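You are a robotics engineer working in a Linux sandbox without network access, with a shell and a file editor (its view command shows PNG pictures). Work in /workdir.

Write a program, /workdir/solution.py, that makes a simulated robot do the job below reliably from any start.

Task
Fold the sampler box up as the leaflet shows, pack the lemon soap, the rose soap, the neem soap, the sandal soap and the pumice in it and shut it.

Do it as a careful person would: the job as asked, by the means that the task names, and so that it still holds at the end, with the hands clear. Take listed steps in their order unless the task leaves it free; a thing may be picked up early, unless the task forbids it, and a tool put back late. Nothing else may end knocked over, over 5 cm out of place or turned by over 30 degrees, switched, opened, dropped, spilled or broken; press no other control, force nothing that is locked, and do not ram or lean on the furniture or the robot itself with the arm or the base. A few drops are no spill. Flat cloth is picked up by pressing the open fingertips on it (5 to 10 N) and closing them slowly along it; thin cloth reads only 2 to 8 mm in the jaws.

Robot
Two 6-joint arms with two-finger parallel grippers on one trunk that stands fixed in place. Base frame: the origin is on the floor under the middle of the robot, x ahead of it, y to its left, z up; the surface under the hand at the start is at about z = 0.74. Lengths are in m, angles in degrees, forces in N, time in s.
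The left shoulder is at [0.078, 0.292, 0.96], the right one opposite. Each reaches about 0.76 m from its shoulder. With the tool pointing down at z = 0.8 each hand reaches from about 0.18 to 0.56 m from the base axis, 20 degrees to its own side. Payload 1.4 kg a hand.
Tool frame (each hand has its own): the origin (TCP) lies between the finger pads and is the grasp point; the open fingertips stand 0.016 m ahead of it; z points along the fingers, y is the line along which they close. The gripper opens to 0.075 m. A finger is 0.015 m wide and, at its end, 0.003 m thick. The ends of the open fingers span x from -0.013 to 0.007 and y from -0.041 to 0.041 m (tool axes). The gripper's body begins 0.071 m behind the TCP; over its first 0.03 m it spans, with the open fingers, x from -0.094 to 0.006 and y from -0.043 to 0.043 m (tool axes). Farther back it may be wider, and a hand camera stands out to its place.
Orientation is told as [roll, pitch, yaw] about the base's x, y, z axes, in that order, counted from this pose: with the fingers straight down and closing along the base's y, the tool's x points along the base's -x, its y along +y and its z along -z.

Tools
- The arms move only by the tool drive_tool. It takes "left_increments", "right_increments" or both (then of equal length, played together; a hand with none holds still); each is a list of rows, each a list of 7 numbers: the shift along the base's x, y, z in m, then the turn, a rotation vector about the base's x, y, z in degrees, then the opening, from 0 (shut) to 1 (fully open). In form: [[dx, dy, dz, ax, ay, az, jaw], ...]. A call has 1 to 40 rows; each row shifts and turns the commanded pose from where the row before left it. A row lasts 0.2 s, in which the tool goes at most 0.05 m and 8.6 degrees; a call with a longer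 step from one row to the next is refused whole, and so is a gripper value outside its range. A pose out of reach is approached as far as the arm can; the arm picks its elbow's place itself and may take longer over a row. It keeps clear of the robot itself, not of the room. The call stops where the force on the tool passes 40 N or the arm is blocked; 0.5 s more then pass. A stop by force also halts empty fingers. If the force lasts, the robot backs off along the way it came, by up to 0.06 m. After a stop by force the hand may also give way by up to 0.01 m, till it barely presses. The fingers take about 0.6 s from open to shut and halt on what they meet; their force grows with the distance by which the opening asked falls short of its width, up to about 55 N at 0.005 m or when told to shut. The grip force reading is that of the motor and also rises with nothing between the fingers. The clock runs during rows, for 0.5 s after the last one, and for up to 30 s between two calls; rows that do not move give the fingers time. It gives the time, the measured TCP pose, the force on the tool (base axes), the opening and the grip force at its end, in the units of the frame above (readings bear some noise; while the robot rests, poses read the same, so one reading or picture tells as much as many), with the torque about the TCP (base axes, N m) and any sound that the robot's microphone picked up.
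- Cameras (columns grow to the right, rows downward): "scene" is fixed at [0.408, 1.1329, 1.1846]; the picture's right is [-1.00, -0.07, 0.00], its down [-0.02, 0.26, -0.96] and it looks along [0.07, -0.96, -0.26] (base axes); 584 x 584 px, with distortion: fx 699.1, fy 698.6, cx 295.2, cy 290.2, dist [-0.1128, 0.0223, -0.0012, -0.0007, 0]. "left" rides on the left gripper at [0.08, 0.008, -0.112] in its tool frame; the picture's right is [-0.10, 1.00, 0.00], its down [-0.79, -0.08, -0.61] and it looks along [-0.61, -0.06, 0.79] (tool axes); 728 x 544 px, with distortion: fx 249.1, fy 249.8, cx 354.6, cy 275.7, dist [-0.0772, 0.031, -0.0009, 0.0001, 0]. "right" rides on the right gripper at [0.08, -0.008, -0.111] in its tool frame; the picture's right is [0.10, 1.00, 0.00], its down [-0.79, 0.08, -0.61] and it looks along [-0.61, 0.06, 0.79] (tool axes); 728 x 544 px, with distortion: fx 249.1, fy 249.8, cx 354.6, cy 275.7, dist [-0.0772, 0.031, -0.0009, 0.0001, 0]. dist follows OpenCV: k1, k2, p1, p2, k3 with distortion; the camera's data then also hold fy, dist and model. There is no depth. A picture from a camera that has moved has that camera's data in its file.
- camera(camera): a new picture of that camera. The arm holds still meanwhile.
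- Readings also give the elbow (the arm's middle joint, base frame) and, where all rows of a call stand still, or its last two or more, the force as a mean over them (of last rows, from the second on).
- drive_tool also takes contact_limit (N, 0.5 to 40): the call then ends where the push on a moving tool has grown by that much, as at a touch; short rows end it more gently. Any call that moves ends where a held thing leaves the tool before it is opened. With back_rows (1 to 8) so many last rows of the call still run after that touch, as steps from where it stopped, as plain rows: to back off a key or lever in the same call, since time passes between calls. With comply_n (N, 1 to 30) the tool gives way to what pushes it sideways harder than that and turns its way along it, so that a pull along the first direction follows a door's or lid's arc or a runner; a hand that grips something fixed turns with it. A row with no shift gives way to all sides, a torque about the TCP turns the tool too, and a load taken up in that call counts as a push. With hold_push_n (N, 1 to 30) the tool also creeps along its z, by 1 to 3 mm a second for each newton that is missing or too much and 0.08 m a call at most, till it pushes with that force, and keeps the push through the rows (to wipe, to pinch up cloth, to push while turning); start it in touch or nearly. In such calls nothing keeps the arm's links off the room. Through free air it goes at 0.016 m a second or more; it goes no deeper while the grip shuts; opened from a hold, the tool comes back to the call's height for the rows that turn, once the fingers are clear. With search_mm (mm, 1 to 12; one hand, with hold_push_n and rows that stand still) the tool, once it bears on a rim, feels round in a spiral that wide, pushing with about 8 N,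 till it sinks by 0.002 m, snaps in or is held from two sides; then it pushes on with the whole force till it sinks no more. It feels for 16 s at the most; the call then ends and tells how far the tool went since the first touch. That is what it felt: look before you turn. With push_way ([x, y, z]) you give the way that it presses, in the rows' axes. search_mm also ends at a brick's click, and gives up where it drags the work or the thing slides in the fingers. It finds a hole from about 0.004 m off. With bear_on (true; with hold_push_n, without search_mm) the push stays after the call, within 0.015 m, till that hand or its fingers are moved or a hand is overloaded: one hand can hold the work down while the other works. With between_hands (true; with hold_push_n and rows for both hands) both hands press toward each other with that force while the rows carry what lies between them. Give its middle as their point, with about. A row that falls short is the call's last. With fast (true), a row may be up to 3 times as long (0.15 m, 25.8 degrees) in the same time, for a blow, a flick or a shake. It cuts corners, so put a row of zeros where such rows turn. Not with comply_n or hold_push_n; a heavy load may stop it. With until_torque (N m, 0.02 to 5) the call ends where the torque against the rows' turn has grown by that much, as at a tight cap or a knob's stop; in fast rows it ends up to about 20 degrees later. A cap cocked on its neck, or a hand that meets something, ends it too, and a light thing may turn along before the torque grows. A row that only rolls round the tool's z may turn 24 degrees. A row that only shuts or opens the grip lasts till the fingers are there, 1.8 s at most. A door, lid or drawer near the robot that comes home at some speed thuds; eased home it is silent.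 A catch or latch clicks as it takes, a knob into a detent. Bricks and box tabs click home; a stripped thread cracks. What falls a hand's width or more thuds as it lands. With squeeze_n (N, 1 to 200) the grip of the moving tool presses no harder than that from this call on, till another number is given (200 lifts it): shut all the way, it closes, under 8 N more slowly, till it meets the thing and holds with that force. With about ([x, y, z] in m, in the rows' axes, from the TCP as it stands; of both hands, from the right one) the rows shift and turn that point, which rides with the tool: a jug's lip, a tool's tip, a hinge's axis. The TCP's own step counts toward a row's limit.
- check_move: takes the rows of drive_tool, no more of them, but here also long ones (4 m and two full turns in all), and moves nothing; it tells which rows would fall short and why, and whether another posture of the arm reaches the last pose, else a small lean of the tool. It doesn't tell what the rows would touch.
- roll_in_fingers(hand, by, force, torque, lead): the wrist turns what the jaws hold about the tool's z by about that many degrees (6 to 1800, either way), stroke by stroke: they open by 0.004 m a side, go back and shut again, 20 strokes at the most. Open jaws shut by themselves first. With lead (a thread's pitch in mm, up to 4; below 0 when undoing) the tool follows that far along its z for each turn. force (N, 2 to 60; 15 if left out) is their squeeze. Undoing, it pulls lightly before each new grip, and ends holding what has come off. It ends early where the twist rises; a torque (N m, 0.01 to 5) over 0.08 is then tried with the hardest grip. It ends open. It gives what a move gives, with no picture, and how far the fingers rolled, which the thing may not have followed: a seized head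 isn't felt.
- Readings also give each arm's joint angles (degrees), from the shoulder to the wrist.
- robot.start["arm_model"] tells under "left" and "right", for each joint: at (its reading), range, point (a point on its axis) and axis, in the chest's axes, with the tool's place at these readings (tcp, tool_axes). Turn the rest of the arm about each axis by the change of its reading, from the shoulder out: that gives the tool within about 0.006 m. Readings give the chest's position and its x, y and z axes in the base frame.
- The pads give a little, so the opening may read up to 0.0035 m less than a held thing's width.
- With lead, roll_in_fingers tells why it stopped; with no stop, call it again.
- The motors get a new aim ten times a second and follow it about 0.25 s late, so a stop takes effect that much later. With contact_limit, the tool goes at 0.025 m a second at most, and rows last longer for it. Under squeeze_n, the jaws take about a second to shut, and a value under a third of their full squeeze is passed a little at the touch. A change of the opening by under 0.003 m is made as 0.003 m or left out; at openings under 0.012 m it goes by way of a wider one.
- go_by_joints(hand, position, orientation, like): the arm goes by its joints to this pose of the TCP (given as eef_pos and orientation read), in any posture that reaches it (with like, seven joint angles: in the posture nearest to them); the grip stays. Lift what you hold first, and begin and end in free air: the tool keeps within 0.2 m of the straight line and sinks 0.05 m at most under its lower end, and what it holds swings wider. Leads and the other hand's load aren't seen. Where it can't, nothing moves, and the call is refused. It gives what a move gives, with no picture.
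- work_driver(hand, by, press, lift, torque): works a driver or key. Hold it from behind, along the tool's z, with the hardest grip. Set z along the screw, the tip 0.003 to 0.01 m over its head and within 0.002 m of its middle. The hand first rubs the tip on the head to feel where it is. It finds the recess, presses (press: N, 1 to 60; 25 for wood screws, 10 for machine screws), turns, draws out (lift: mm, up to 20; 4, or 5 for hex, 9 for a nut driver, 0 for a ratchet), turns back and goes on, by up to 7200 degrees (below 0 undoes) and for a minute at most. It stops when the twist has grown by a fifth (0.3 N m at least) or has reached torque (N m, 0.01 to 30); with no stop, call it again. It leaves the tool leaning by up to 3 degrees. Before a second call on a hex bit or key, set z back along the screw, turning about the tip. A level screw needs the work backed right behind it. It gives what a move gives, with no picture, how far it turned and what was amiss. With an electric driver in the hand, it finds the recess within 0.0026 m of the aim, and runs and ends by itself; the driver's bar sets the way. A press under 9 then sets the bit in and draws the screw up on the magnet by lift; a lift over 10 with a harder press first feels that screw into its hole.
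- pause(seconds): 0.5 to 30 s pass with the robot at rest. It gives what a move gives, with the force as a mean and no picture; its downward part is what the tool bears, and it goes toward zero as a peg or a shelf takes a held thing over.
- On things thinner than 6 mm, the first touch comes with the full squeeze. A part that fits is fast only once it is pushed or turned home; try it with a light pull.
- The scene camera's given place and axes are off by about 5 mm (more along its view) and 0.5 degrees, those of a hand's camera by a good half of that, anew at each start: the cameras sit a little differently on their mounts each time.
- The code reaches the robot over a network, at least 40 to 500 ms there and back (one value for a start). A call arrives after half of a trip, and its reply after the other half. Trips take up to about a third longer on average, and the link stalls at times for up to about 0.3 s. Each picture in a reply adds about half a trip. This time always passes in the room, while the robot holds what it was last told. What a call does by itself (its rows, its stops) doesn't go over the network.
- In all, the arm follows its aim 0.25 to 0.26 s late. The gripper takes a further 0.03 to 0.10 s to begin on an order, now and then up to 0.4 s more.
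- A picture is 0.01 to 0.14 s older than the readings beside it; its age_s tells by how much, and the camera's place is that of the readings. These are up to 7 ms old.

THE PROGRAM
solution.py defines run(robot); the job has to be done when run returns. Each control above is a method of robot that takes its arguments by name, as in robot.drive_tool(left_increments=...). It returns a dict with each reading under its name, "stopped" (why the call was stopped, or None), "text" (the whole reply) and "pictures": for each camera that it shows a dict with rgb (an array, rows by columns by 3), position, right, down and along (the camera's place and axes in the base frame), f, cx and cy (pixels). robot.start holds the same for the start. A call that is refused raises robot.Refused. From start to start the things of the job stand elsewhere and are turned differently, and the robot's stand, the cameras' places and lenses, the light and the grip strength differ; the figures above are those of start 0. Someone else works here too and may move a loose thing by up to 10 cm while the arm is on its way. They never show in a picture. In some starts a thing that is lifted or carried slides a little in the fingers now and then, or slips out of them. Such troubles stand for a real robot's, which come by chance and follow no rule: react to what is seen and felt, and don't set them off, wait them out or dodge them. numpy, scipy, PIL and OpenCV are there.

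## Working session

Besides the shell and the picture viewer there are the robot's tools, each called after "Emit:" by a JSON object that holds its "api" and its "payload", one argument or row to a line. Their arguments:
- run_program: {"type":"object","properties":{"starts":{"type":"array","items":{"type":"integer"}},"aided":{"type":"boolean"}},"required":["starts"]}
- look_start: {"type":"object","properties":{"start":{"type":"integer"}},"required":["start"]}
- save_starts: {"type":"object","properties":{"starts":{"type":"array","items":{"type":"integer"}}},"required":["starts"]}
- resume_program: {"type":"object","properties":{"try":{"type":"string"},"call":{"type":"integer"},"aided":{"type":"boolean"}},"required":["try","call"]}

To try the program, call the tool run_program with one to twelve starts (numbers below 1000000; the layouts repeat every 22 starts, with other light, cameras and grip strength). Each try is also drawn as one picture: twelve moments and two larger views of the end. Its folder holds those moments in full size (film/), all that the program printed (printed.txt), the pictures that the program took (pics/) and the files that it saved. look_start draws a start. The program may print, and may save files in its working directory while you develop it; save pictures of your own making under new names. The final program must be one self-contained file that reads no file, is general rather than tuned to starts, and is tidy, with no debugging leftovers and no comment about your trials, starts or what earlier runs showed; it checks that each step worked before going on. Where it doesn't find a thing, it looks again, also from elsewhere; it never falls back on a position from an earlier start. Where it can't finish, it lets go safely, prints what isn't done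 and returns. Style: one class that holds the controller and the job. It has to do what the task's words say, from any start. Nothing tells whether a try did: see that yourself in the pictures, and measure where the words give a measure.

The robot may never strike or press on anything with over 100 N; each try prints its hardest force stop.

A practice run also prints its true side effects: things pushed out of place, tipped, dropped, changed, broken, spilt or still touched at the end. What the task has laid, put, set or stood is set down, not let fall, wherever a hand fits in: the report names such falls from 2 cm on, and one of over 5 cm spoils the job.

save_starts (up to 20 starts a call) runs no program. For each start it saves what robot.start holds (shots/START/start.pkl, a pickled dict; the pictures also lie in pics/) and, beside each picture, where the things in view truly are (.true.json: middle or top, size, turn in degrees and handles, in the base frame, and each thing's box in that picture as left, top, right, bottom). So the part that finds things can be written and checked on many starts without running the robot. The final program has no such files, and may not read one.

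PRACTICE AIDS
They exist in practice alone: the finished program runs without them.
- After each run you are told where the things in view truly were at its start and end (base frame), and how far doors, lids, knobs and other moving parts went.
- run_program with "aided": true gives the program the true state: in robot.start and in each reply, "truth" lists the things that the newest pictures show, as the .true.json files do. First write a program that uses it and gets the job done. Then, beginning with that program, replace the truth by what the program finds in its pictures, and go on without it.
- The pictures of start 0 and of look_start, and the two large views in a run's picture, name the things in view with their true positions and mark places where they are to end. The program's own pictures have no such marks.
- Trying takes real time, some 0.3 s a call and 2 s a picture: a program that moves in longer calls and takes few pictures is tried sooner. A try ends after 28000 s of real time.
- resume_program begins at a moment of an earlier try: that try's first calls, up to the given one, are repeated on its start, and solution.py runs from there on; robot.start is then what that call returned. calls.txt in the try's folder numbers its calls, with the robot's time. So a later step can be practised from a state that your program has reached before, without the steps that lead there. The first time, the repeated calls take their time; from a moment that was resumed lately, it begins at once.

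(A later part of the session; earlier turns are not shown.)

View /workdir/v/a.png

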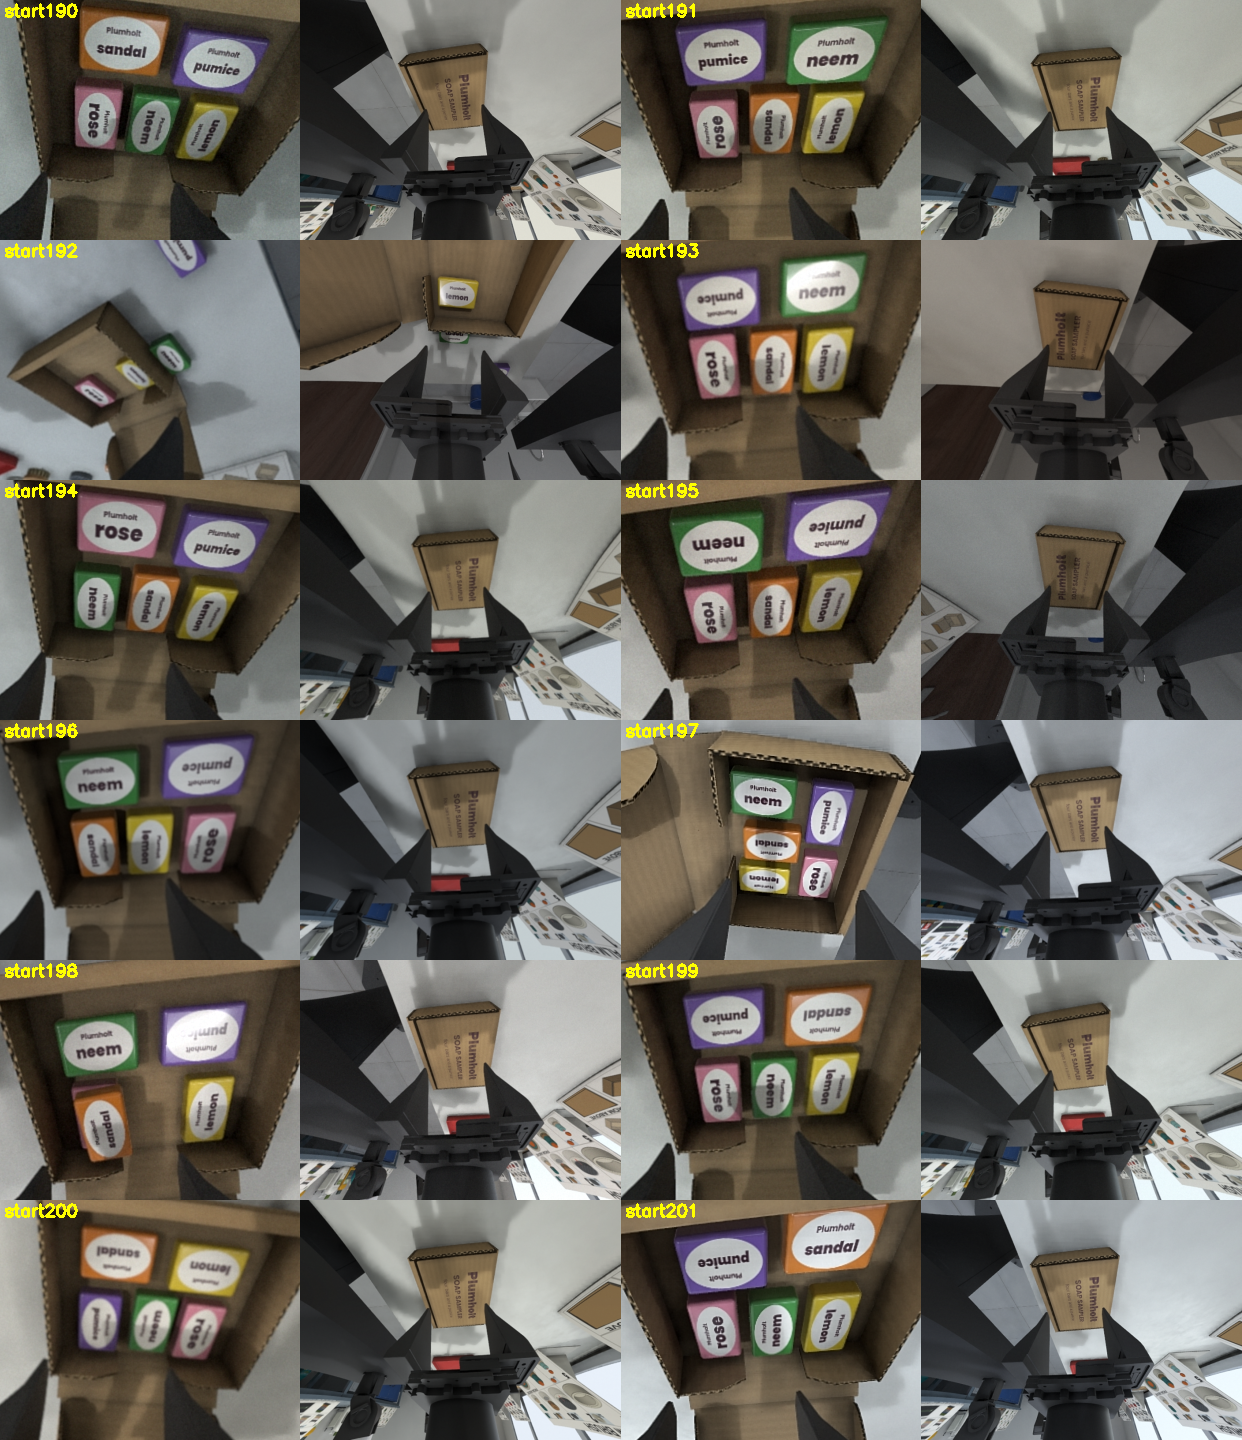

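View /workdir/runs/131_start192/film.png

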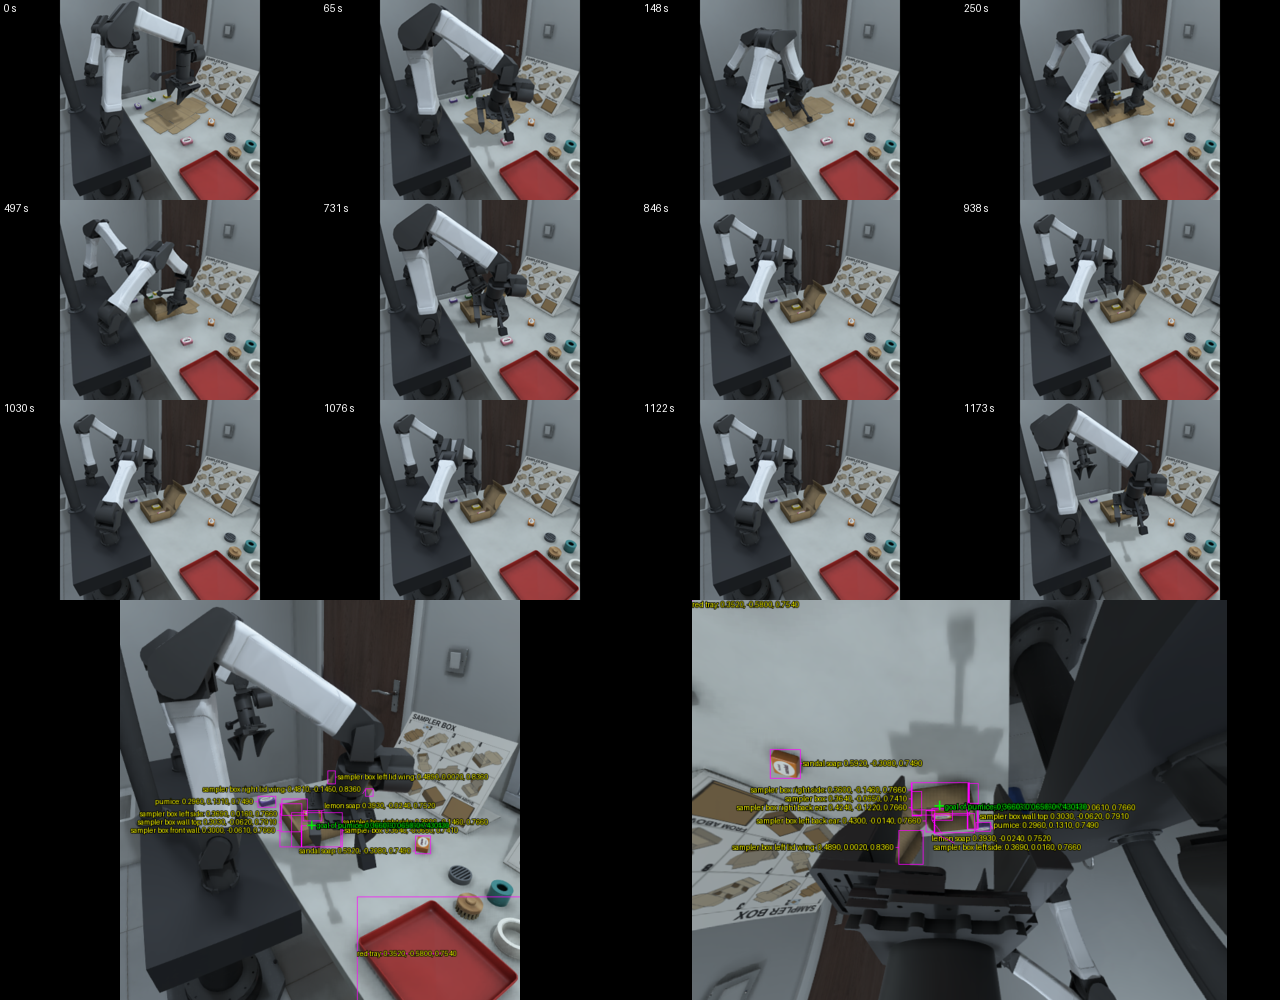

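```bash
cd /workdir && cat prog/h_job.py prog/d_ctl.py
```

```text
    def press_lid(self):
        """Presses the lid's front edge down with two fingertips."""
        s, way = -self.far, Way(vec(-35, 0, 49), upright(), 60)
        self.park(-s)
        self.approach(s, shifted(way, z=90))
        self.expect('lid', 92, 6)
        self.move({s: [shifted(way, z=30), shifted(way, z=10), way._replace(push=-3 * EZ)]}, step=6)
        self.pause(3)
        self.move({s: [shifted(way, z=12)]}, step=3)
        self.rise(s, 80)
        self.inspect(s)

    # ------------------------------------------------------------ the job

    def let_go(self):
        """Sets down what the hands hold, opens them and draws them back."""
        for s in SIDES:
            goal = Goal(*self.read_pose(s), 0)
            with suppress(*self.mishaps):
                if self.held.get(s) and self.width(s) > 12:
                    self.move({s: [goal._replace(p=goal.p + (8 - self.tip(s)[2]) * EZ)]}, contact_limit=8)
            self.soaps.pop(self.held.pop(s, None), None)
            with suppress(*self.mishaps):
                if self.tip(s)[2] < 200 and np.abs(self.tip(s)[:2]).max() < 200 or self.tip(s)[2] < 60:
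                    self.unpinch(s, max(self.width(s) + 12, 25 * (self.width(s) > 1.2)))
        self.doubt(6, 3, 1)
        if self.locked:
            self.expect_lid(self.angle('back'), self.angle('lid'), 15)

    def achieve(self, what, done, act, tries=4):
        """Acts until a step is seen to be done, and tells whether it is."""
        for _ in range(tries):
            try:
                self.fetch_tray()
                if done():
                    return True
                act()
            except self.mishaps as trouble:
                print(f'Trouble while trying to {what}: {trouble}')
                self.let_go()
                with suppress(*self.mishaps):
                    self.inspect(-self.far)
        return done()

    def steps(self):
        """The job: for each step what it is, how to tell that it is done, and how to do it."""
        yield 'find the box', lambda: self.work_y is not None, self.survey
        yield 'make room', lambda: len(self.soaps) == len(SOAPS) and not self.ill_placed(), self.clear_way, 20
        for s in SIDES:
            yield f'fold the {HAND[s]} side up', lambda: self.folded(('side', s), 83), lambda: self.raise_side(s)
        for end in SIDES:
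            for s in SIDES:
                yield (f"fold the {HAND[s]} {'back' if end > 0 else 'front'} ear in",
                       lambda: self.folded(('ear', s, end), 78), lambda: self.fold_ear(s, end))
        yield 'crease the front wall', lambda: self.folded('front', 11), lambda: self.crease_wall('front')
        yield 'lock the front wall', lambda: self.locked, self.lock_front
        yield 'crease the back wall', lambda: self.lid_past(11), lambda: self.crease_wall('back')
        yield 'fold the lid', lambda: all(map(self.wing_in, SIDES)) and self.folded('flap', 40), self.fold_lid
        yield ('pack the soaps and the pumice',
               lambda: len(self.packed) == len(SOAPS) and not self.jutting(), self.pack_next, 28)
        yield 'shut the lid', lambda: self.lid_past(165), self.shut_lid
        yield 'press the lid home', lambda: self.lid_past(176), self.press_lid

    def work(self):
        steps = self.steps()
        for step in steps:
            if not self.achieve(*step):
                print('Not done:', '; '.join(what for what, *_ in (step, *steps)))
                break
        for s in SIDES:
            with suppress(*self.mishaps):
                self.park(s)


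def run(robot):
    BoxFolder(robot).work()
# ---------------------------------------------------------------- the robot and the job

# Where a point of the tool is to go, in the box's axes, and the force with which it is to push there.
Way = namedtuple('Way', 'place axes jaw point push', defaults=(PAD, None))
# A pose of the tool in the terms of the robot's readings.
Goal = namedtuple('Goal', 'p R jaw')
# How a hand takes a soap: by its ends or by its sides, and how well it can.
Grip = namedtuple('Grip', 'ease s name by_ends yaw pitch')
# The soaps' places in the box, and whether the hand holds them by their ends there.
SLOTS = [(25, 43, False), (25, -43, False), (25, 0, False), (-27, 33, True), (-27, -33, True)]
BLANK = np.vstack(SLABS)
# The folds of the open box, as it stands to be packed.
OPEN_BOX = [90, 81, 99, 40, 25, 58] + 2 * [90, 90, 90, 100]
CAMERA_MODES = {0: slice(20, 26), 1: slice(26, 43), -1: slice(43, 60)}
LOCAL_ERROR = vec(2, 2, 1.5, 0.25, 0.25, 0.25)
PLAY = vec(0.5, 0.5, 0.4, 0.15, 0.15, 0.12)
FRONT_EDGE = vec(-65.5, 0, 1)


def likeness(a, b):
    """How alike the arm's local errors are at two sets of joint angles."""
    return np.exp(-0.5 * ((np.array(a)[:, None] - np.array(b)) ** 2).sum(2) / 25 ** 2)


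def within_limits(s, goal, point):
    """The goal, turned about a point of the tool as far as it takes to keep the wrist within reach and range."""
    for _ in range(8):
        q = inverse(s, goal.p, goal.R)[0]
        excess = q - np.clip(q, JOINT_LOW + 1.5, JOINT_HIGH - 1.5)
        excess[3] += np.sign(q[3]) * np.clip(33 - q[2], 0, 6)
        if np.abs(excess[3:]).max() < 0.2:
            break
        R = forward(s, q - excess * (0, 0, 0, 0.35, 1, 1))[1]
        goal = Goal(goal.p + (goal.R - R) @ point, R, goal.jaw)
    return goal


def shifted(way, x=0, y=0, z=0):
    return way._replace(place=way.place + vec(x, y, z), push=None)


def backed(way, by):
    return shifted(way, *(-by * way.axes[:, 2]))


def on(frame, way):
    """A way point given in a frame of its own, in the box's axes."""
    origin, R = frame
    push = None if way.push is None else R @ way.push
    return way._replace(place=origin + R @ way.place, axes=R @ way.axes, push=push)


def side_grip(s, u, pitch, above=0):
    return Way(vec(u, s * 81.5, 23 + above), upright(0, pitch), 34)


def wing_grip(s, frame, fold=0, jaw=0, out=0, along=62, lean=50, upright_by=0, under=0):
    """The hand at a wing that is folded so far; out < -12 takes it over the crease, onto the lid itself."""
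    R = Rx(s * fold)
    place = vec(along, s * 77, -under) + R @ (0, s * (12 + out), 0)
    return on(frame, Way(place, R @ Ry(90 - upright_by) @ sideways(s, lean), jaw))


def flap_grip(s, frame, fold=0, jaw=0, out=0):
    R = Ry(90 - fold) @ sideways(s, 55)
    return on(frame, Way(119.2 * EX + Ry(-fold) @ (12, s * 48, 0) - out * R[:, 2], R, jaw))


class BoxFolder:
    """Keeps one joint estimate of the box's pose and folds and of the arms' and cameras' errors, and works by it."""

    def __init__(self, robot):
        self.robot, self.reading = robot, robot.start
        self.mishaps = RuntimeError, ValueError, KeyError, robot.Refused
        self.goal = {s: Goal(*self.read_pose(s), min(75, self.width(s))) for s in SIDES}
        self.state = np.r_[400, np.zeros(59)]
        self.spread = np.diag(np.r_[np.ones(6), np.full(14, 0.5), 5, 5, 5, 0.5, 0.5, 0.5, np.ones(34)] ** 2)
        self.visited = {s: SimpleNamespace(q=[], columns=[], whiten=None) for s in SIDES}
        self.mounts, self.recent = {s: [] for s in SIDES}, []
        self.origin, self.axes = vec(400, 0, 0), np.eye(3)
        self.soaps, self.packed, self.held, self.missed = {}, {}, {}, Counter()
        self.laid_aside, self.tackled, self.nudged, self.signs = Counter(), Counter(), Counter(), []
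        self.near_edge = self.left_edge = self.clutter = self.work_y = None
        self.far, self.clicks, self.locked = 1, 0, False

    # ------------------------------------------------------------ readings and estimates

    def call(self, tool, **arguments):
        reply = getattr(self.robot, tool)(**arguments)
        if tool != 'camera':
            self.reading = reply
        self.clicks += reply['text'].partition('heard:')[2].count('click')
        return reply

    def read_pose(self, s):
        R = Rotation.from_euler('xyz', self.reading[HAND[s] + '_orientation'], degrees=True).as_matrix()
        return np.array(self.reading[HAND[s] + '_eef_pos']) * 1000 - TABLE, R @ DOWN

    def width(self, s):
        return self.reading[HAND[s] + '_gripper_width'] * 1000

    def error_map(self, s, q):
        """The matrix that gives a tool's pose error from the state, and the share of it that no picture has told."""
        M = np.zeros((6, len(self.state)))
        M[:, CAMERA_MODES[s]] = error_modes(s, q)
        visited = self.visited[s]
        if not visited.q:
            return M, 1.0
        weights = visited.whiten @ likeness(visited.q, [q])[:, 0]
        M[:, visited.columns] = np.kron(weights, np.diag(LOCAL_ERROR))
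        return M, max(0, 1 - weights @ weights)

    def visit(self, s, q):
        """Adds the local error at a new posture to the state."""
        if self.error_map(s, q)[1] > 0.08:
            visited = self.visited[s]
            visited.q.append(q)
            visited.columns += range(len(self.state), len(self.state) + 6)
            visited.whiten = np.linalg.inv(np.linalg.cholesky(likeness(visited.q, visited.q)))
            self.state, self.spread = np.r_[self.state, np.zeros(6)], block_diag(self.spread, np.eye(6))

    def true_pose(self, s, p, R):
        error = self.error_map(s, inverse(s, p, R)[0])[0] @ self.state
        return p + error[:3], turn(error[3:]) @ R

    def tip(self, s, point=PAD):
        """Where a point of the tool is, in the box's axes."""
        p, R = self.true_pose(s, *self.read_pose(s))
        return self.axes.T @ (p + R @ point - self.origin)

    def arm(self, s, q=None, jaw=None):
        q = inverse(s, *self.read_pose(s))[0] if q is None else q
        return arm_solids(s, q, *self.true_pose(s, *forward(s, q)), self.width(s) if jaw is None else jaw)

    def angle(self, *fold):
        return self.state[5 + FOLDS.index(fold if len(fold) > 1 else fold[0])]

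    def sure(self, fold):
        return fold == 'base' or self.spread[(5 + FOLDS.index(fold),) * 2] < 16.1

    def folded(self, fold, least):
        return self.sure(fold) and self.angle(fold) > least

    def reset(self, i, value, sigma):
        self.state[i], self.spread[i], self.spread[:, i] = value, 0, 0
        self.spread[i, i], self.recent = sigma ** 2, []

    def expect(self, fold, angle, sigma):
        self.reset(5 + FOLDS.index(fold), angle, sigma)

    def doubt(self, shift=3, heading=2, lean=0.4):
        """The box has been touched: it lies on the table, about where it was."""
        for i, sigma in ((0, shift), (1, shift), (5, heading)):
            self.spread[i, i] += sigma ** 2
        for i, sigma in ((2, lean), (3, lean), (4, lean)):
            self.reset(i, 0, sigma)

    def reframe(self):
        """Lays the box's axes where the tray stands, or would stand if it weren't tipped over its front edge."""
        self.axes = Rz(self.state[5])
        self.origin = (self.state[:3] + self.axes @ (Ry(self.state[4]) @ FRONT_EDGE - FRONT_EDGE)) * (1, 1, 0)

    # ------------------------------------------------------------ looking

    def picture(self, s):
        """A new picture of a hand's camera, or of the scene camera (s = 0), with what is known of its error."""
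        name = HAND.get(s, 'scene')
        view = make_view(self.call('camera', camera=name)['pictures'][name])
        view.pivot, view.noise = view.eye, 0.3 * PLAY
        view.errors = np.eye(len(self.state))[CAMERA_MODES[0]]
        if s:
            view.pivot, R = self.read_pose(s)
            if self.width(s) > 70 and len(self.mounts[s]) < 9:
                offset = find_fingertips(view, view.pivot, R, self.width(s))
                self.mounts[s] += [offset] if offset is not None and np.abs(offset).max() < 12 else []
            if self.mounts[s]:
                view.eye = view.eye - R @ np.median(self.mounts[s], 0)
            q = inverse(s, view.pivot, R)[0]
            self.visit(s, q)
            view.errors, untold = self.error_map(s, q)
            view.noise = np.sqrt(PLAY ** 2 + untold * LOCAL_ERROR ** 2)
        aimed = self.aimed(view)
        screen_off(aimed, BEAM_FRONT, 3)
        for hand in SIDES:
            solids = self.arm(hand)
            margin = 1 if hand == s else 6 if len(self.visited[hand].q) > 2 else 20
            screen_off(aimed, solids[:-5] if hand == s else solids, margin)
        return view

    def aimed(self, view):
        return moved(view, view.errors @ self.state[:view.errors.shape[1]], view.pivot)

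    def fit(self, view):
        """The estimate as it would be after a picture, and how well the picture's edges match each panel."""
        G = np.vstack([np.eye(20, len(self.state)), view.errors])
        prior, spread = G @ self.state, G @ self.spread @ G.T + np.diag(np.r_[np.full(20, 0.02), view.noise] ** 2)
        found, information, hits, shown = track(view, view.pivot, prior, spread, [self.aimed(v) for v in self.recent])
        stiffness = np.linalg.inv(spread)
        gain = self.spread @ G.T @ stiffness
        spread = self.spread - gain @ (spread - np.linalg.inv(information)) @ gain.T
        return SimpleNamespace(state=self.state + gain @ (found - prior), spread=(spread + spread.T) / 2, hits=hits,
                               shown=shown, surprise=(found - prior) @ stiffness @ (found - prior))

    def learn(self, view):
        """Takes in what a picture tells of the box. False where the box isn't where it was expected."""
        view.fit = fit = self.fit(view)
        amiss = np.flatnonzero(fit.hits[1:] < 0.4 * fit.shown[1:] - 2.5) + 1
        worst = amiss[np.argsort((fit.hits - fit.shown)[amiss])].tolist()
        for suspects in (worst[:1], worst[1:2], worst)[:len(worst) * (fit.hits.sum() > 30)]:
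            spread = self.spread
            self.spread = spread.copy()
            for k in np.flatnonzero(CARRIED[:, suspects].any(1)):
                self.spread[5 + k, 5 + k] += (45 if k in suspects else 3) ** 2
            again, self.spread = self.fit(view), spread
            if again.hits.sum() > fit.hits.sum() + 8:
                view.fit = fit = again
                break
        if fit.hits.sum() < max(20, 0.7 * fit.shown.sum()) or fit.surprise > 90:
            return False
        self.state, self.spread, self.recent = fit.state, fit.spread, self.recent[-2:] + [view]
        return True

    def recover(self, view, headings):
        """Looks for the box all over a picture, as after someone has moved it."""
        before = self.state.copy(), self.spread.copy()
        found, score = search_box(self.aimed(view), self.state, headings)
        if score > 0.2:
            for i, sigma in enumerate((10, 12, 0.5, 0.5, 0.5, 4)):
                self.reset(i, found[i], sigma)
            if self.learn(view) and view.fit.hits.sum() > 40:
                return True
        self.state, self.spread = before
        return False

    def find_lid(self, view):
        """Looks for the lid at all its angles: first by the box's silhouette, then by its edges."""
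        def matched(angles, sigma=3.9):
            self.expect('back', angles[0], sigma)
            self.expect('lid', angles[1], sigma)
            return self.fit(view).hits.sum()

        back, lid, doubt = lid_by_silhouette(self.aimed(view), self.state)
        if doubt < 12:
            near = [(min(back + a, 90), lid - 1.5 * a + b) for a in (0, -6, 6, -12, 12) for b in (0, -6, 6)]
            matched(max(near, key=matched))

    def look(self, s):
        """Updates the estimate from a new picture, and gives that picture if the box was found in it."""
        view = self.picture(s)
        lid_lost = self.locked and not (self.sure('back') and self.sure('lid'))
        for _ in range(2):
            origin, before = self.origin, (self.state.copy(), self.spread.copy())
            if lid_lost:
                self.find_lid(view)
            if not (self.learn(view) or self.recover(view, self.state[5] + np.arange(-42, 43, 6))):
                self.state, self.spread = before
                return None
            self.reframe()
            if not lid_lost or np.linalg.norm(self.origin - origin) < 8:
                break
        return view

    # ------------------------------------------------------------ moving

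    def way_to(self, place, R, jaw, point=PAD):
        """A way point that is given in the robot's axes."""
        return Way(self.axes.T @ (place - self.origin), self.axes.T @ R, jaw, point)

    def pose(self, s, way):
        """What a hand's readings are when it is at a way point."""
        wanted = self.axes @ way.axes
        place = self.origin + self.axes @ np.array(way.place, float) - wanted @ way.point
        p, R = place, wanted
        for _ in range(3):
            error = self.error_map(s, inverse(s, p, R)[0])[0] @ self.state
            p, R = place - error[:3], turn(-error[3:]) @ wanted
        return Goal(p, R, way.jaw)

    def aim(self, s, way):
        """The goal that takes a hand to a way point."""
        if isinstance(way, Goal):
            return within_limits(s, way, PAD)
        return self.pushing(s, within_limits(s, self.pose(s, way), way.point), way.push, way.point)

    def pushing(self, s, goal, force, point=PAD):
        """The goal beyond this one at which the soft joints exert a force (in the box's axes) there."""
        q, margin = inverse(s, goal.p, goal.R)
        if force is None or margin < -10:
            return goal
        give = jacobian(s, q, point)[0] @ (self.axes @ np.array(force, float)) / JOINT_STIFFNESS
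        return Goal(*forward(s, q + np.degrees(give)), goal.jaw)

    def move(self, paths, step=30, swing=7, **options):
        """Takes the hands along their paths together, in rows of at most step mm and swing degrees."""
        paths = {s: [self.aim(s, way) for way in ways] for s, ways in paths.items()}
        rows, at, leads_to = {s: [] for s in paths}, {s: self.goal[s] for s in paths}, []
        for i in range(max(map(len, paths.values()))):
            to = {s: path[min(i, len(path) - 1)] for s, path in paths.items()}
            legs = {s: np.r_[to[s].p - at[s].p, turn_of(to[s].R @ at[s].R.T)] for s in paths}
            count = max(math.ceil(max(np.linalg.norm(leg[:3]) / step, np.linalg.norm(leg[3:]) / swing, 0.5))
                        for leg in legs.values())
            for s, leg in legs.items():
                jaws = np.clip(np.linspace(at[s].jaw, to[s].jaw, count + 1)[1:] / 75, 0, 1)
                rows[s] += [np.r_[leg[:3] / 1000 / count, leg[3:] / count, jaw].tolist() for jaw in jaws]
            at, leads_to = to, leads_to + count * [i]
        for first in range(0, len(leads_to), 40):
            reply = self.call('drive_tool', **{HAND[s] + '_increments': rows[s][first:first + 40] for s in rows},
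                              **options)
            short = [s for s in SIDES if reply['stopped'] or f'{HAND[s]} hand out of reach' in reply['text']]
            if short:
                break
        self.goal.update(at)
        for s in short:
            self.goal[s] = Goal(*self.read_pose(s), self.goal[s].jaw)
        emptied = re.search(r'row (\d+) \((\w+) hand.*left the tool', reply['stopped'] or '')
        if emptied:
            row, hand = first + int(emptied[1]) - 1, 1 if emptied[2] == 'left' else -1
            self.soaps.pop(self.held.pop(hand, None), None)
            # Open fingers that slide off the card were not meant to hold it.
            if hand in rows and rows[hand][row][6] > 0.1:
                self.goal.update({s: self.goal[s]._replace(jaw=75 * rows[s][row][6]) for s in rows})
                rest = {s: path[leads_to[row]:] or path[-1:] for s, path in paths.items()}
                return self.move(rest, step, swing, **options)
        if reply['stopped']:
            raise RuntimeError(reply['stopped'])
        if any(np.linalg.norm(self.goal[s].p - at[s].p) > 10 for s in short if s in at):
            raise RuntimeError('a hand could not reach its place')

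    def pause(self, seconds):
        self.call('pause', seconds=seconds)

    def rise(self, s, by, jaw=None):
        goal = self.goal[s]
        self.move({s: [Goal(goal.p + by * EZ, goal.R, goal.jaw if jaw is None else jaw)]})

    def things(self, but=None):
        """The box's panels and the soaps that lie on the table."""
        lying = self.soaps.keys() - self.packed.keys() - {but, *self.held.values()}
        return box_solids(self.state) + [soap_corners(self.soaps[name]) for name in lying]

    def room(self, s, q, jaw, obstacles):
        """How much nearer than wanted a hand at q comes to the box, the robot or what stands on the table."""
        solids = self.arm(s, q, jaw)
        as_read = arm_solids(s, q, *forward(s, q), jaw)
        load = [cuboid((-32, 32), (-32, 32), (-12, 18)) + solids[0].mean(0) - 8 * EZ] if s in self.held else []
        return vec(clearance(solids + load, obstacles.box, 15), clearance(solids, obstacles.arm, 25),
                   clearance(as_read, obstacles.robot, 18), min(45, *(solid[:, 2].min() for solid in solids + load)))

    def plan(self, s, goal):
        """Joint angles along a path to the goal that keeps clear of everything."""
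        other = inverse(-s, *self.read_pose(-s))[0]
        obstacles = SimpleNamespace(box=self.things(), arm=self.arm(-s) + [BEAM],
                                    robot=arm_solids(-s, other, *forward(-s, other), self.width(-s)) + [BEAM])
        jaw, ends = max(goal.jaw, self.width(s)), [self.goal[s], goal]
        start, end = [inverse(s, e.p, e.R)[0] for e in ends]
        rooms, lack = [self.room(s, q, jaw, obstacles) for q in (start, end)], {}

        def leg(a, b):
            far = np.linalg.norm(forward(s, a)[0] - forward(s, b)[0])
            return np.linspace(a, b, 2 + int(max(np.abs(b - a).max() / 7, far / 40)))[1:]

        def lack_at(q):
            # A path may be as cramped as its ends are, but it may graze the box only near them.
            wanted, p = np.minimum(*rooms), forward(s, q)[0]
            wanted[0] = max(wanted[0], min(10, *(room[0] + 0.15 * math.dist(p, e.p) for room, e in zip(rooms, ends))))
            return (wanted - 2 - self.room(s, q, jaw, obstacles)).max()

        def lack_on(a, b):
            if (*a, *b) not in lack:
                lack[(*a, *b)] = max(map(lack_at, np.linspace(a, b, 2 * len(leg(a, b)) + 1)[1:]))
            return lack[(*a, *b)]

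        vias = []
        for e in ends:
            ways = [45 * EZ, -50 * e.R[:, 2], 100 * EZ, vec(0, s * 90, 30), vec(0, s * 140, 90), vec(-40, s * 60, 90)]
            vias.append([q for q, margin in (inverse(s, e.p + way, e.R) for way in ways) if margin > 1])
        routes = [[]] + [[q] for q in vias[0] + vias[1]] + [[a, b] for a in vias[0] for b in vias[1]]
        routes = [list(zip([start] + route, route + [end])) for route in routes]
        routes.sort(key=lambda route: sum(len(leg(a, b)) for a, b in route))
        best = next((route for route in routes if all(lack_on(a, b) <= 0 for a, b in route)), None)
        best = best or min(routes, key=lambda route: max(lack_on(a, b) for a, b in route))
        return [q for a, b in best for q in leg(a, b)]

    def travel(self, s, way):
        """Takes a hand through free air to a way point, and lets it come to rest."""
        goal = self.aim(s, way)
        if inverse(s, goal.p, goal.R)[1] < -2:
            raise RuntimeError('a place is out of reach')
        if goal.jaw < self.goal[s].jaw - 10:
            self.rise(s, 0, goal.jaw)
        self.move({s: [Goal(*forward(s, q), goal.jaw) for q in self.plan(s, goal)] + [goal]}, step=48, swing=8.4)
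        p, R = self.read_pose(s)
        if np.linalg.norm(p - goal.p) > 5 or np.linalg.norm(turn_of(R @ goal.R.T)) > 3:
            self.goal[s] = Goal(p, R, goal.jaw)
            self.move({s: [goal]})

    def park(self, s, beside=None):
        """Takes a hand out of the way, to its own side of the box and of another place."""
        out = min(380, s * self.origin[1] + 290)
        out = out if beside is None else np.clip(s * beside[1] + 290, out, 500)
        place = vec(280, s * out, 150 + 0.7 * max(0, out - 380))
        if np.linalg.norm(self.goal[s].p - place) > 40:
            self.travel(s, Goal(place, upright(s * 25, 0, -s * 70), 75))

    def servo(self, paths, **options):
        """Moves as move does, then makes up for what the hands fell short under the load."""
        self.move(paths, **options)
        ends = {s: path[-1] for s, path in paths.items()}
        lags = {s: np.clip((way.place - self.tip(s, way.point)) * (1.1, 1, 0.8), -8, 8) for s, way in ends.items()}
        self.move({s: [way._replace(place=way.place + lags[s])] for s, way in ends.items()}, **options)

    def approach(self, s, way):
        """Takes a hand to a way point near its work, and makes sure from there of where the box is."""
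        self.travel(s, way)
        origin, heading = self.origin, self.state[5]
        if not self.look(s):
            raise RuntimeError('the box is not to be seen')
        if np.linalg.norm(self.origin - origin) > 25 or abs(self.state[5] - heading) > 8:
            raise RuntimeError('the box has been moved')

    def inspect(self, s):
        """Looks at the box, first with this hand, until all its folds are known."""
        for hand, u, lean in ((s, 0, 10), (-s, 0, 10), (s, -50, 25), (-s, -50, 25)):
            self.park(-hand)
            self.travel(hand, Way(vec(u, hand * 30, 110), sideways(hand, lean), 75))
            if (self.look(hand) or self.look_about()) and all(self.sure(fold) for fold in FOLDS):
                return
        if self.recent and not (self.locked or self.sure('inner')):
            angles = front_by_edges([self.aimed(view) for view in self.recent], self.state)
            for fold, angle in zip(('front', 'top', 'inner'), angles):
                self.expect(fold, angle, 3)

    def look_about(self):
        """Looks for a box that isn't where it was expected: from high above, then with the scene camera."""
        s = self.hover(self.origin, 210)
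        if self.look(s):
            return True
        self.park(s)
        return bool(self.look(0))

    def repeat(self, done, step):
        for _ in range(3):
            if not done():
                step()
        if not done():
            raise RuntimeError('a fold does not stay')
```

```bash
cd /workdir; tail -130 runs/131_start192/calls.txt | cut -c1-150 | head -70; cat dev/replay.py; ls shots
```

```text
450 891.5 s drive_tool
451 891.6 s camera
452 891.9 s camera
453 895.6 s drive_tool
454 899.0 s drive_tool
455 899.2 s camera
456 903.3 s drive_tool
457 906.8 s drive_tool
458 907.0 s camera
459 907.2 s camera
460 910.9 s drive_tool
461 914.4 s drive_tool
462 914.5 s camera
463 918.6 s drive_tool
464 922.1 s drive_tool
465 922.3 s camera
466 922.6 s camera
467 926.2 s drive_tool
468 929.7 s drive_tool
469 929.8 s camera
470 933.9 s drive_tool
471 937.4 s drive_tool
472 937.6 s camera
473 937.8 s camera
474 941.5 s drive_tool
475 945.1 s drive_tool
476 945.2 s camera
477 949.3 s drive_tool
478 952.8 s drive_tool
479 953.0 s camera
480 953.2 s camera
481 956.9 s drive_tool
482 960.4 s drive_tool
483 960.5 s camera
484 964.6 s drive_tool
485 968.1 s drive_tool
486 968.3 s camera
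487 968.5 s camera
488 972.2 s drive_tool
489 975.7 s drive_tool
490 975.8 s camera
491 979.9 s drive_tool
492 983.5 s drive_tool
493 983.6 s camera
494 983.9 s camera
495 987.5 s drive_tool
496 991.0 s drive_tool
497 991.2 s camera
498 995.2 s drive_tool
499 998.8 s drive_tool
500 999.0 s camera
501 999.2 s camera
502 1002.9 s drive_tool
503 1006.4 s drive_tool
504 1006.5 s camera
505 1010.6 s drive_tool
506 1014.2 s drive_tool
507 1014.3 s camera
508 1014.6 s camera
509 1018.2 s drive_tool
510 1021.7 s drive_tool
511 1021.9 s camera
512 1026.0 s drive_tool
513 1029.5 s drive_tool
514 1029.7 s camera
515 1029.9 s camera
516 1033.6 s drive_tool
517 1037.1 s drive_tool
518 1037.2 s camera
519 1041.3 s drive_tool
"""replays an unaided try's pictures through its solution.py with a kinematic stand-in. replay(run, start, upto, hook)"""
import pickle, glob, json, sys, os, types
def replay(run, start, upto=999, hook=None, src=None, widths=None, frm=0):
    d = f'/workdir/runs/{run}_start{start}'; G = {}; exec(open(src or d + '/solution.py').read(), G); np, cv2, Ro = G['np'], G['cv2'], G['Rotation']
    np.set_printoptions(suppress=True, linewidth=200); st = pickle.load(open(f'/workdir/shots/{start}/start.pkl', 'rb')); pics = [f for f in sorted(glob.glob(d + '/pics/*.png')) if '/000_' not in f]
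    AB = ['', 'F', 'T', 'I', 'B', 'L', 'P', 'sl', 'fl', 'bl', 'wl', 'sr', 'fr', 'br', 'wr']; W = {'pinch': 2, 'lock_front': 8.6, 'fold_wing': 6, **(widths or {})}
    def tool(r, h): return np.array(r[h + '_eef_pos']), Ro.from_euler('xyz', r[h + '_orientation'], degrees=True).as_matrix()
    def cam(p): return np.array(p['position']), Ro.from_matrix(np.array([p['right'], p['down'], p['along']]).T).as_matrix()
    class Stop(BaseException): pass
    class R:
        class Refused(Exception): pass
        start = st; r = {**st, 'text': '', 'stopped': None}; least = {'left': 0, 'right': 0}
        def camera(s, camera):
            f = pics.pop(0); s.f = os.path.basename(f)[:-4]
            if int(s.f[:3]) > upto: raise Stop
            if camera not in f: print('DIVERGED at', s.f, camera); raise Stop
            p = {**json.load(open(f[:-4] + '.json')), 'rgb': cv2.imread(f)[..., ::-1]}; s.rgb = p['rgb']
            if camera != 'scene':
                (t, T), (c, C), (c2, C2) = tool(st, camera), cam(st['pictures'][camera]), cam(p); M = C2 @ C.T
                B.reading = {**s.r, camera + '_eef_pos': c2 + M @ (t - c), camera + '_orientation': Ro.from_matrix(M @ T).as_euler('xyz', degrees=True)}
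            return {**s.r, 'text': '', 'pictures': {camera: p}}
        def pause(s, seconds): return s.r
        def drive_tool(s, **k):
            s.r = dict(s.r); f = sys._getframe(3); who = f.f_code.co_name; s.r['text'] = 'heard: click click' * (who == 'lock_front' and k.get('squeeze_n') == 8)
            for h in ('left', 'right'):
                for w in k.get(h + '_increments', []):
                    s.least[h] = 0 if w[6] > 0 else max(s.least[h], f.f_locals['way'].jaw - 17.5 if who == 'pick' else W.get(who, 0))
                    s.r[h + '_eef_pos'] = list(np.add(s.r[h + '_eef_pos'], w[:3])); s.r[h + '_gripper_width'] = max(s.least[h] / 1000, w[6] * 0.075)
                    s.r[h + '_orientation'] = list((Ro.from_rotvec(w[3:6], degrees=True) * Ro.from_euler('xyz', s.r[h + '_orientation'], degrees=True)).as_euler('xyz', degrees=True))
            return s.r
    class D(G['BoxFolder']):
        def pushing(self, s, goal, *a): return super().pushing(s, goal, *a) if self.angle('ear', 1, 1) > 50 else goal
        def look(self, s):
            before = self.state.copy(), self.spread.copy(); v = super().look(s)
            if int(self.robot.f[:3]) >= frm:
                print(self.robot.f, sys._getframe(2).f_code.co_name, f'{v.fit.hits.sum():.0f}/{v.fit.shown.sum():.0f}' if v else 'LOST', self.state[:6].round(1), *[f"{a}{self.state[5 + k]:.0f}±{self.spread[5 + k, 5 + k] ** .5:.1f}" for k, a in enumerate(AB) if a and abs(self.state[5 + k]) > 1.5], v and f'FTI {v.fit.hits[1:4].round()}/{v.fit.shown[1:4].round()}')
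            if hook: hook(self, v, G, before)
            return v
    B = D(R())
    try: B.work()
    except Stop: pass
    return B, G
if __name__ == '__main__': replay(*sys.argv[1:3], int(sys.argv[4]), frm=int(sys.argv[3]), widths=eval(sys.argv[5]) if sys.argv[5:] else None)
def overlay(B, view, G, k=1):
    np, cv2 = G['np'], G['cv2']; im = cv2.resize(np.ascontiguousarray(B.robot.rgb[..., ::-1]), None, fx=k, fy=k, interpolation=cv2.INTER_CUBIC)
    e = G['seen_edges'](B.aimed(view), B.state, np.ones(len(G['EDGES'].panel), bool))
    for p, o in zip(e.pixel, e.outline): cv2.circle(im, tuple(np.round(((p + 0.5) * k - 0.5) * 16).astype(int)), 20, (0, 0, 255) if o else (0, 255, 0), -1, cv2.LINE_AA, 4)
    return cv2.putText(im, B.robot.f, (10, 25), 0, 0.8, (0, 255, 255), 2)
0
1
10
11
12
13
14
15
16
17
18
181
19
2
20
21
22
23
24
25
3
33
4
44
46
5
6
7
8
9
```

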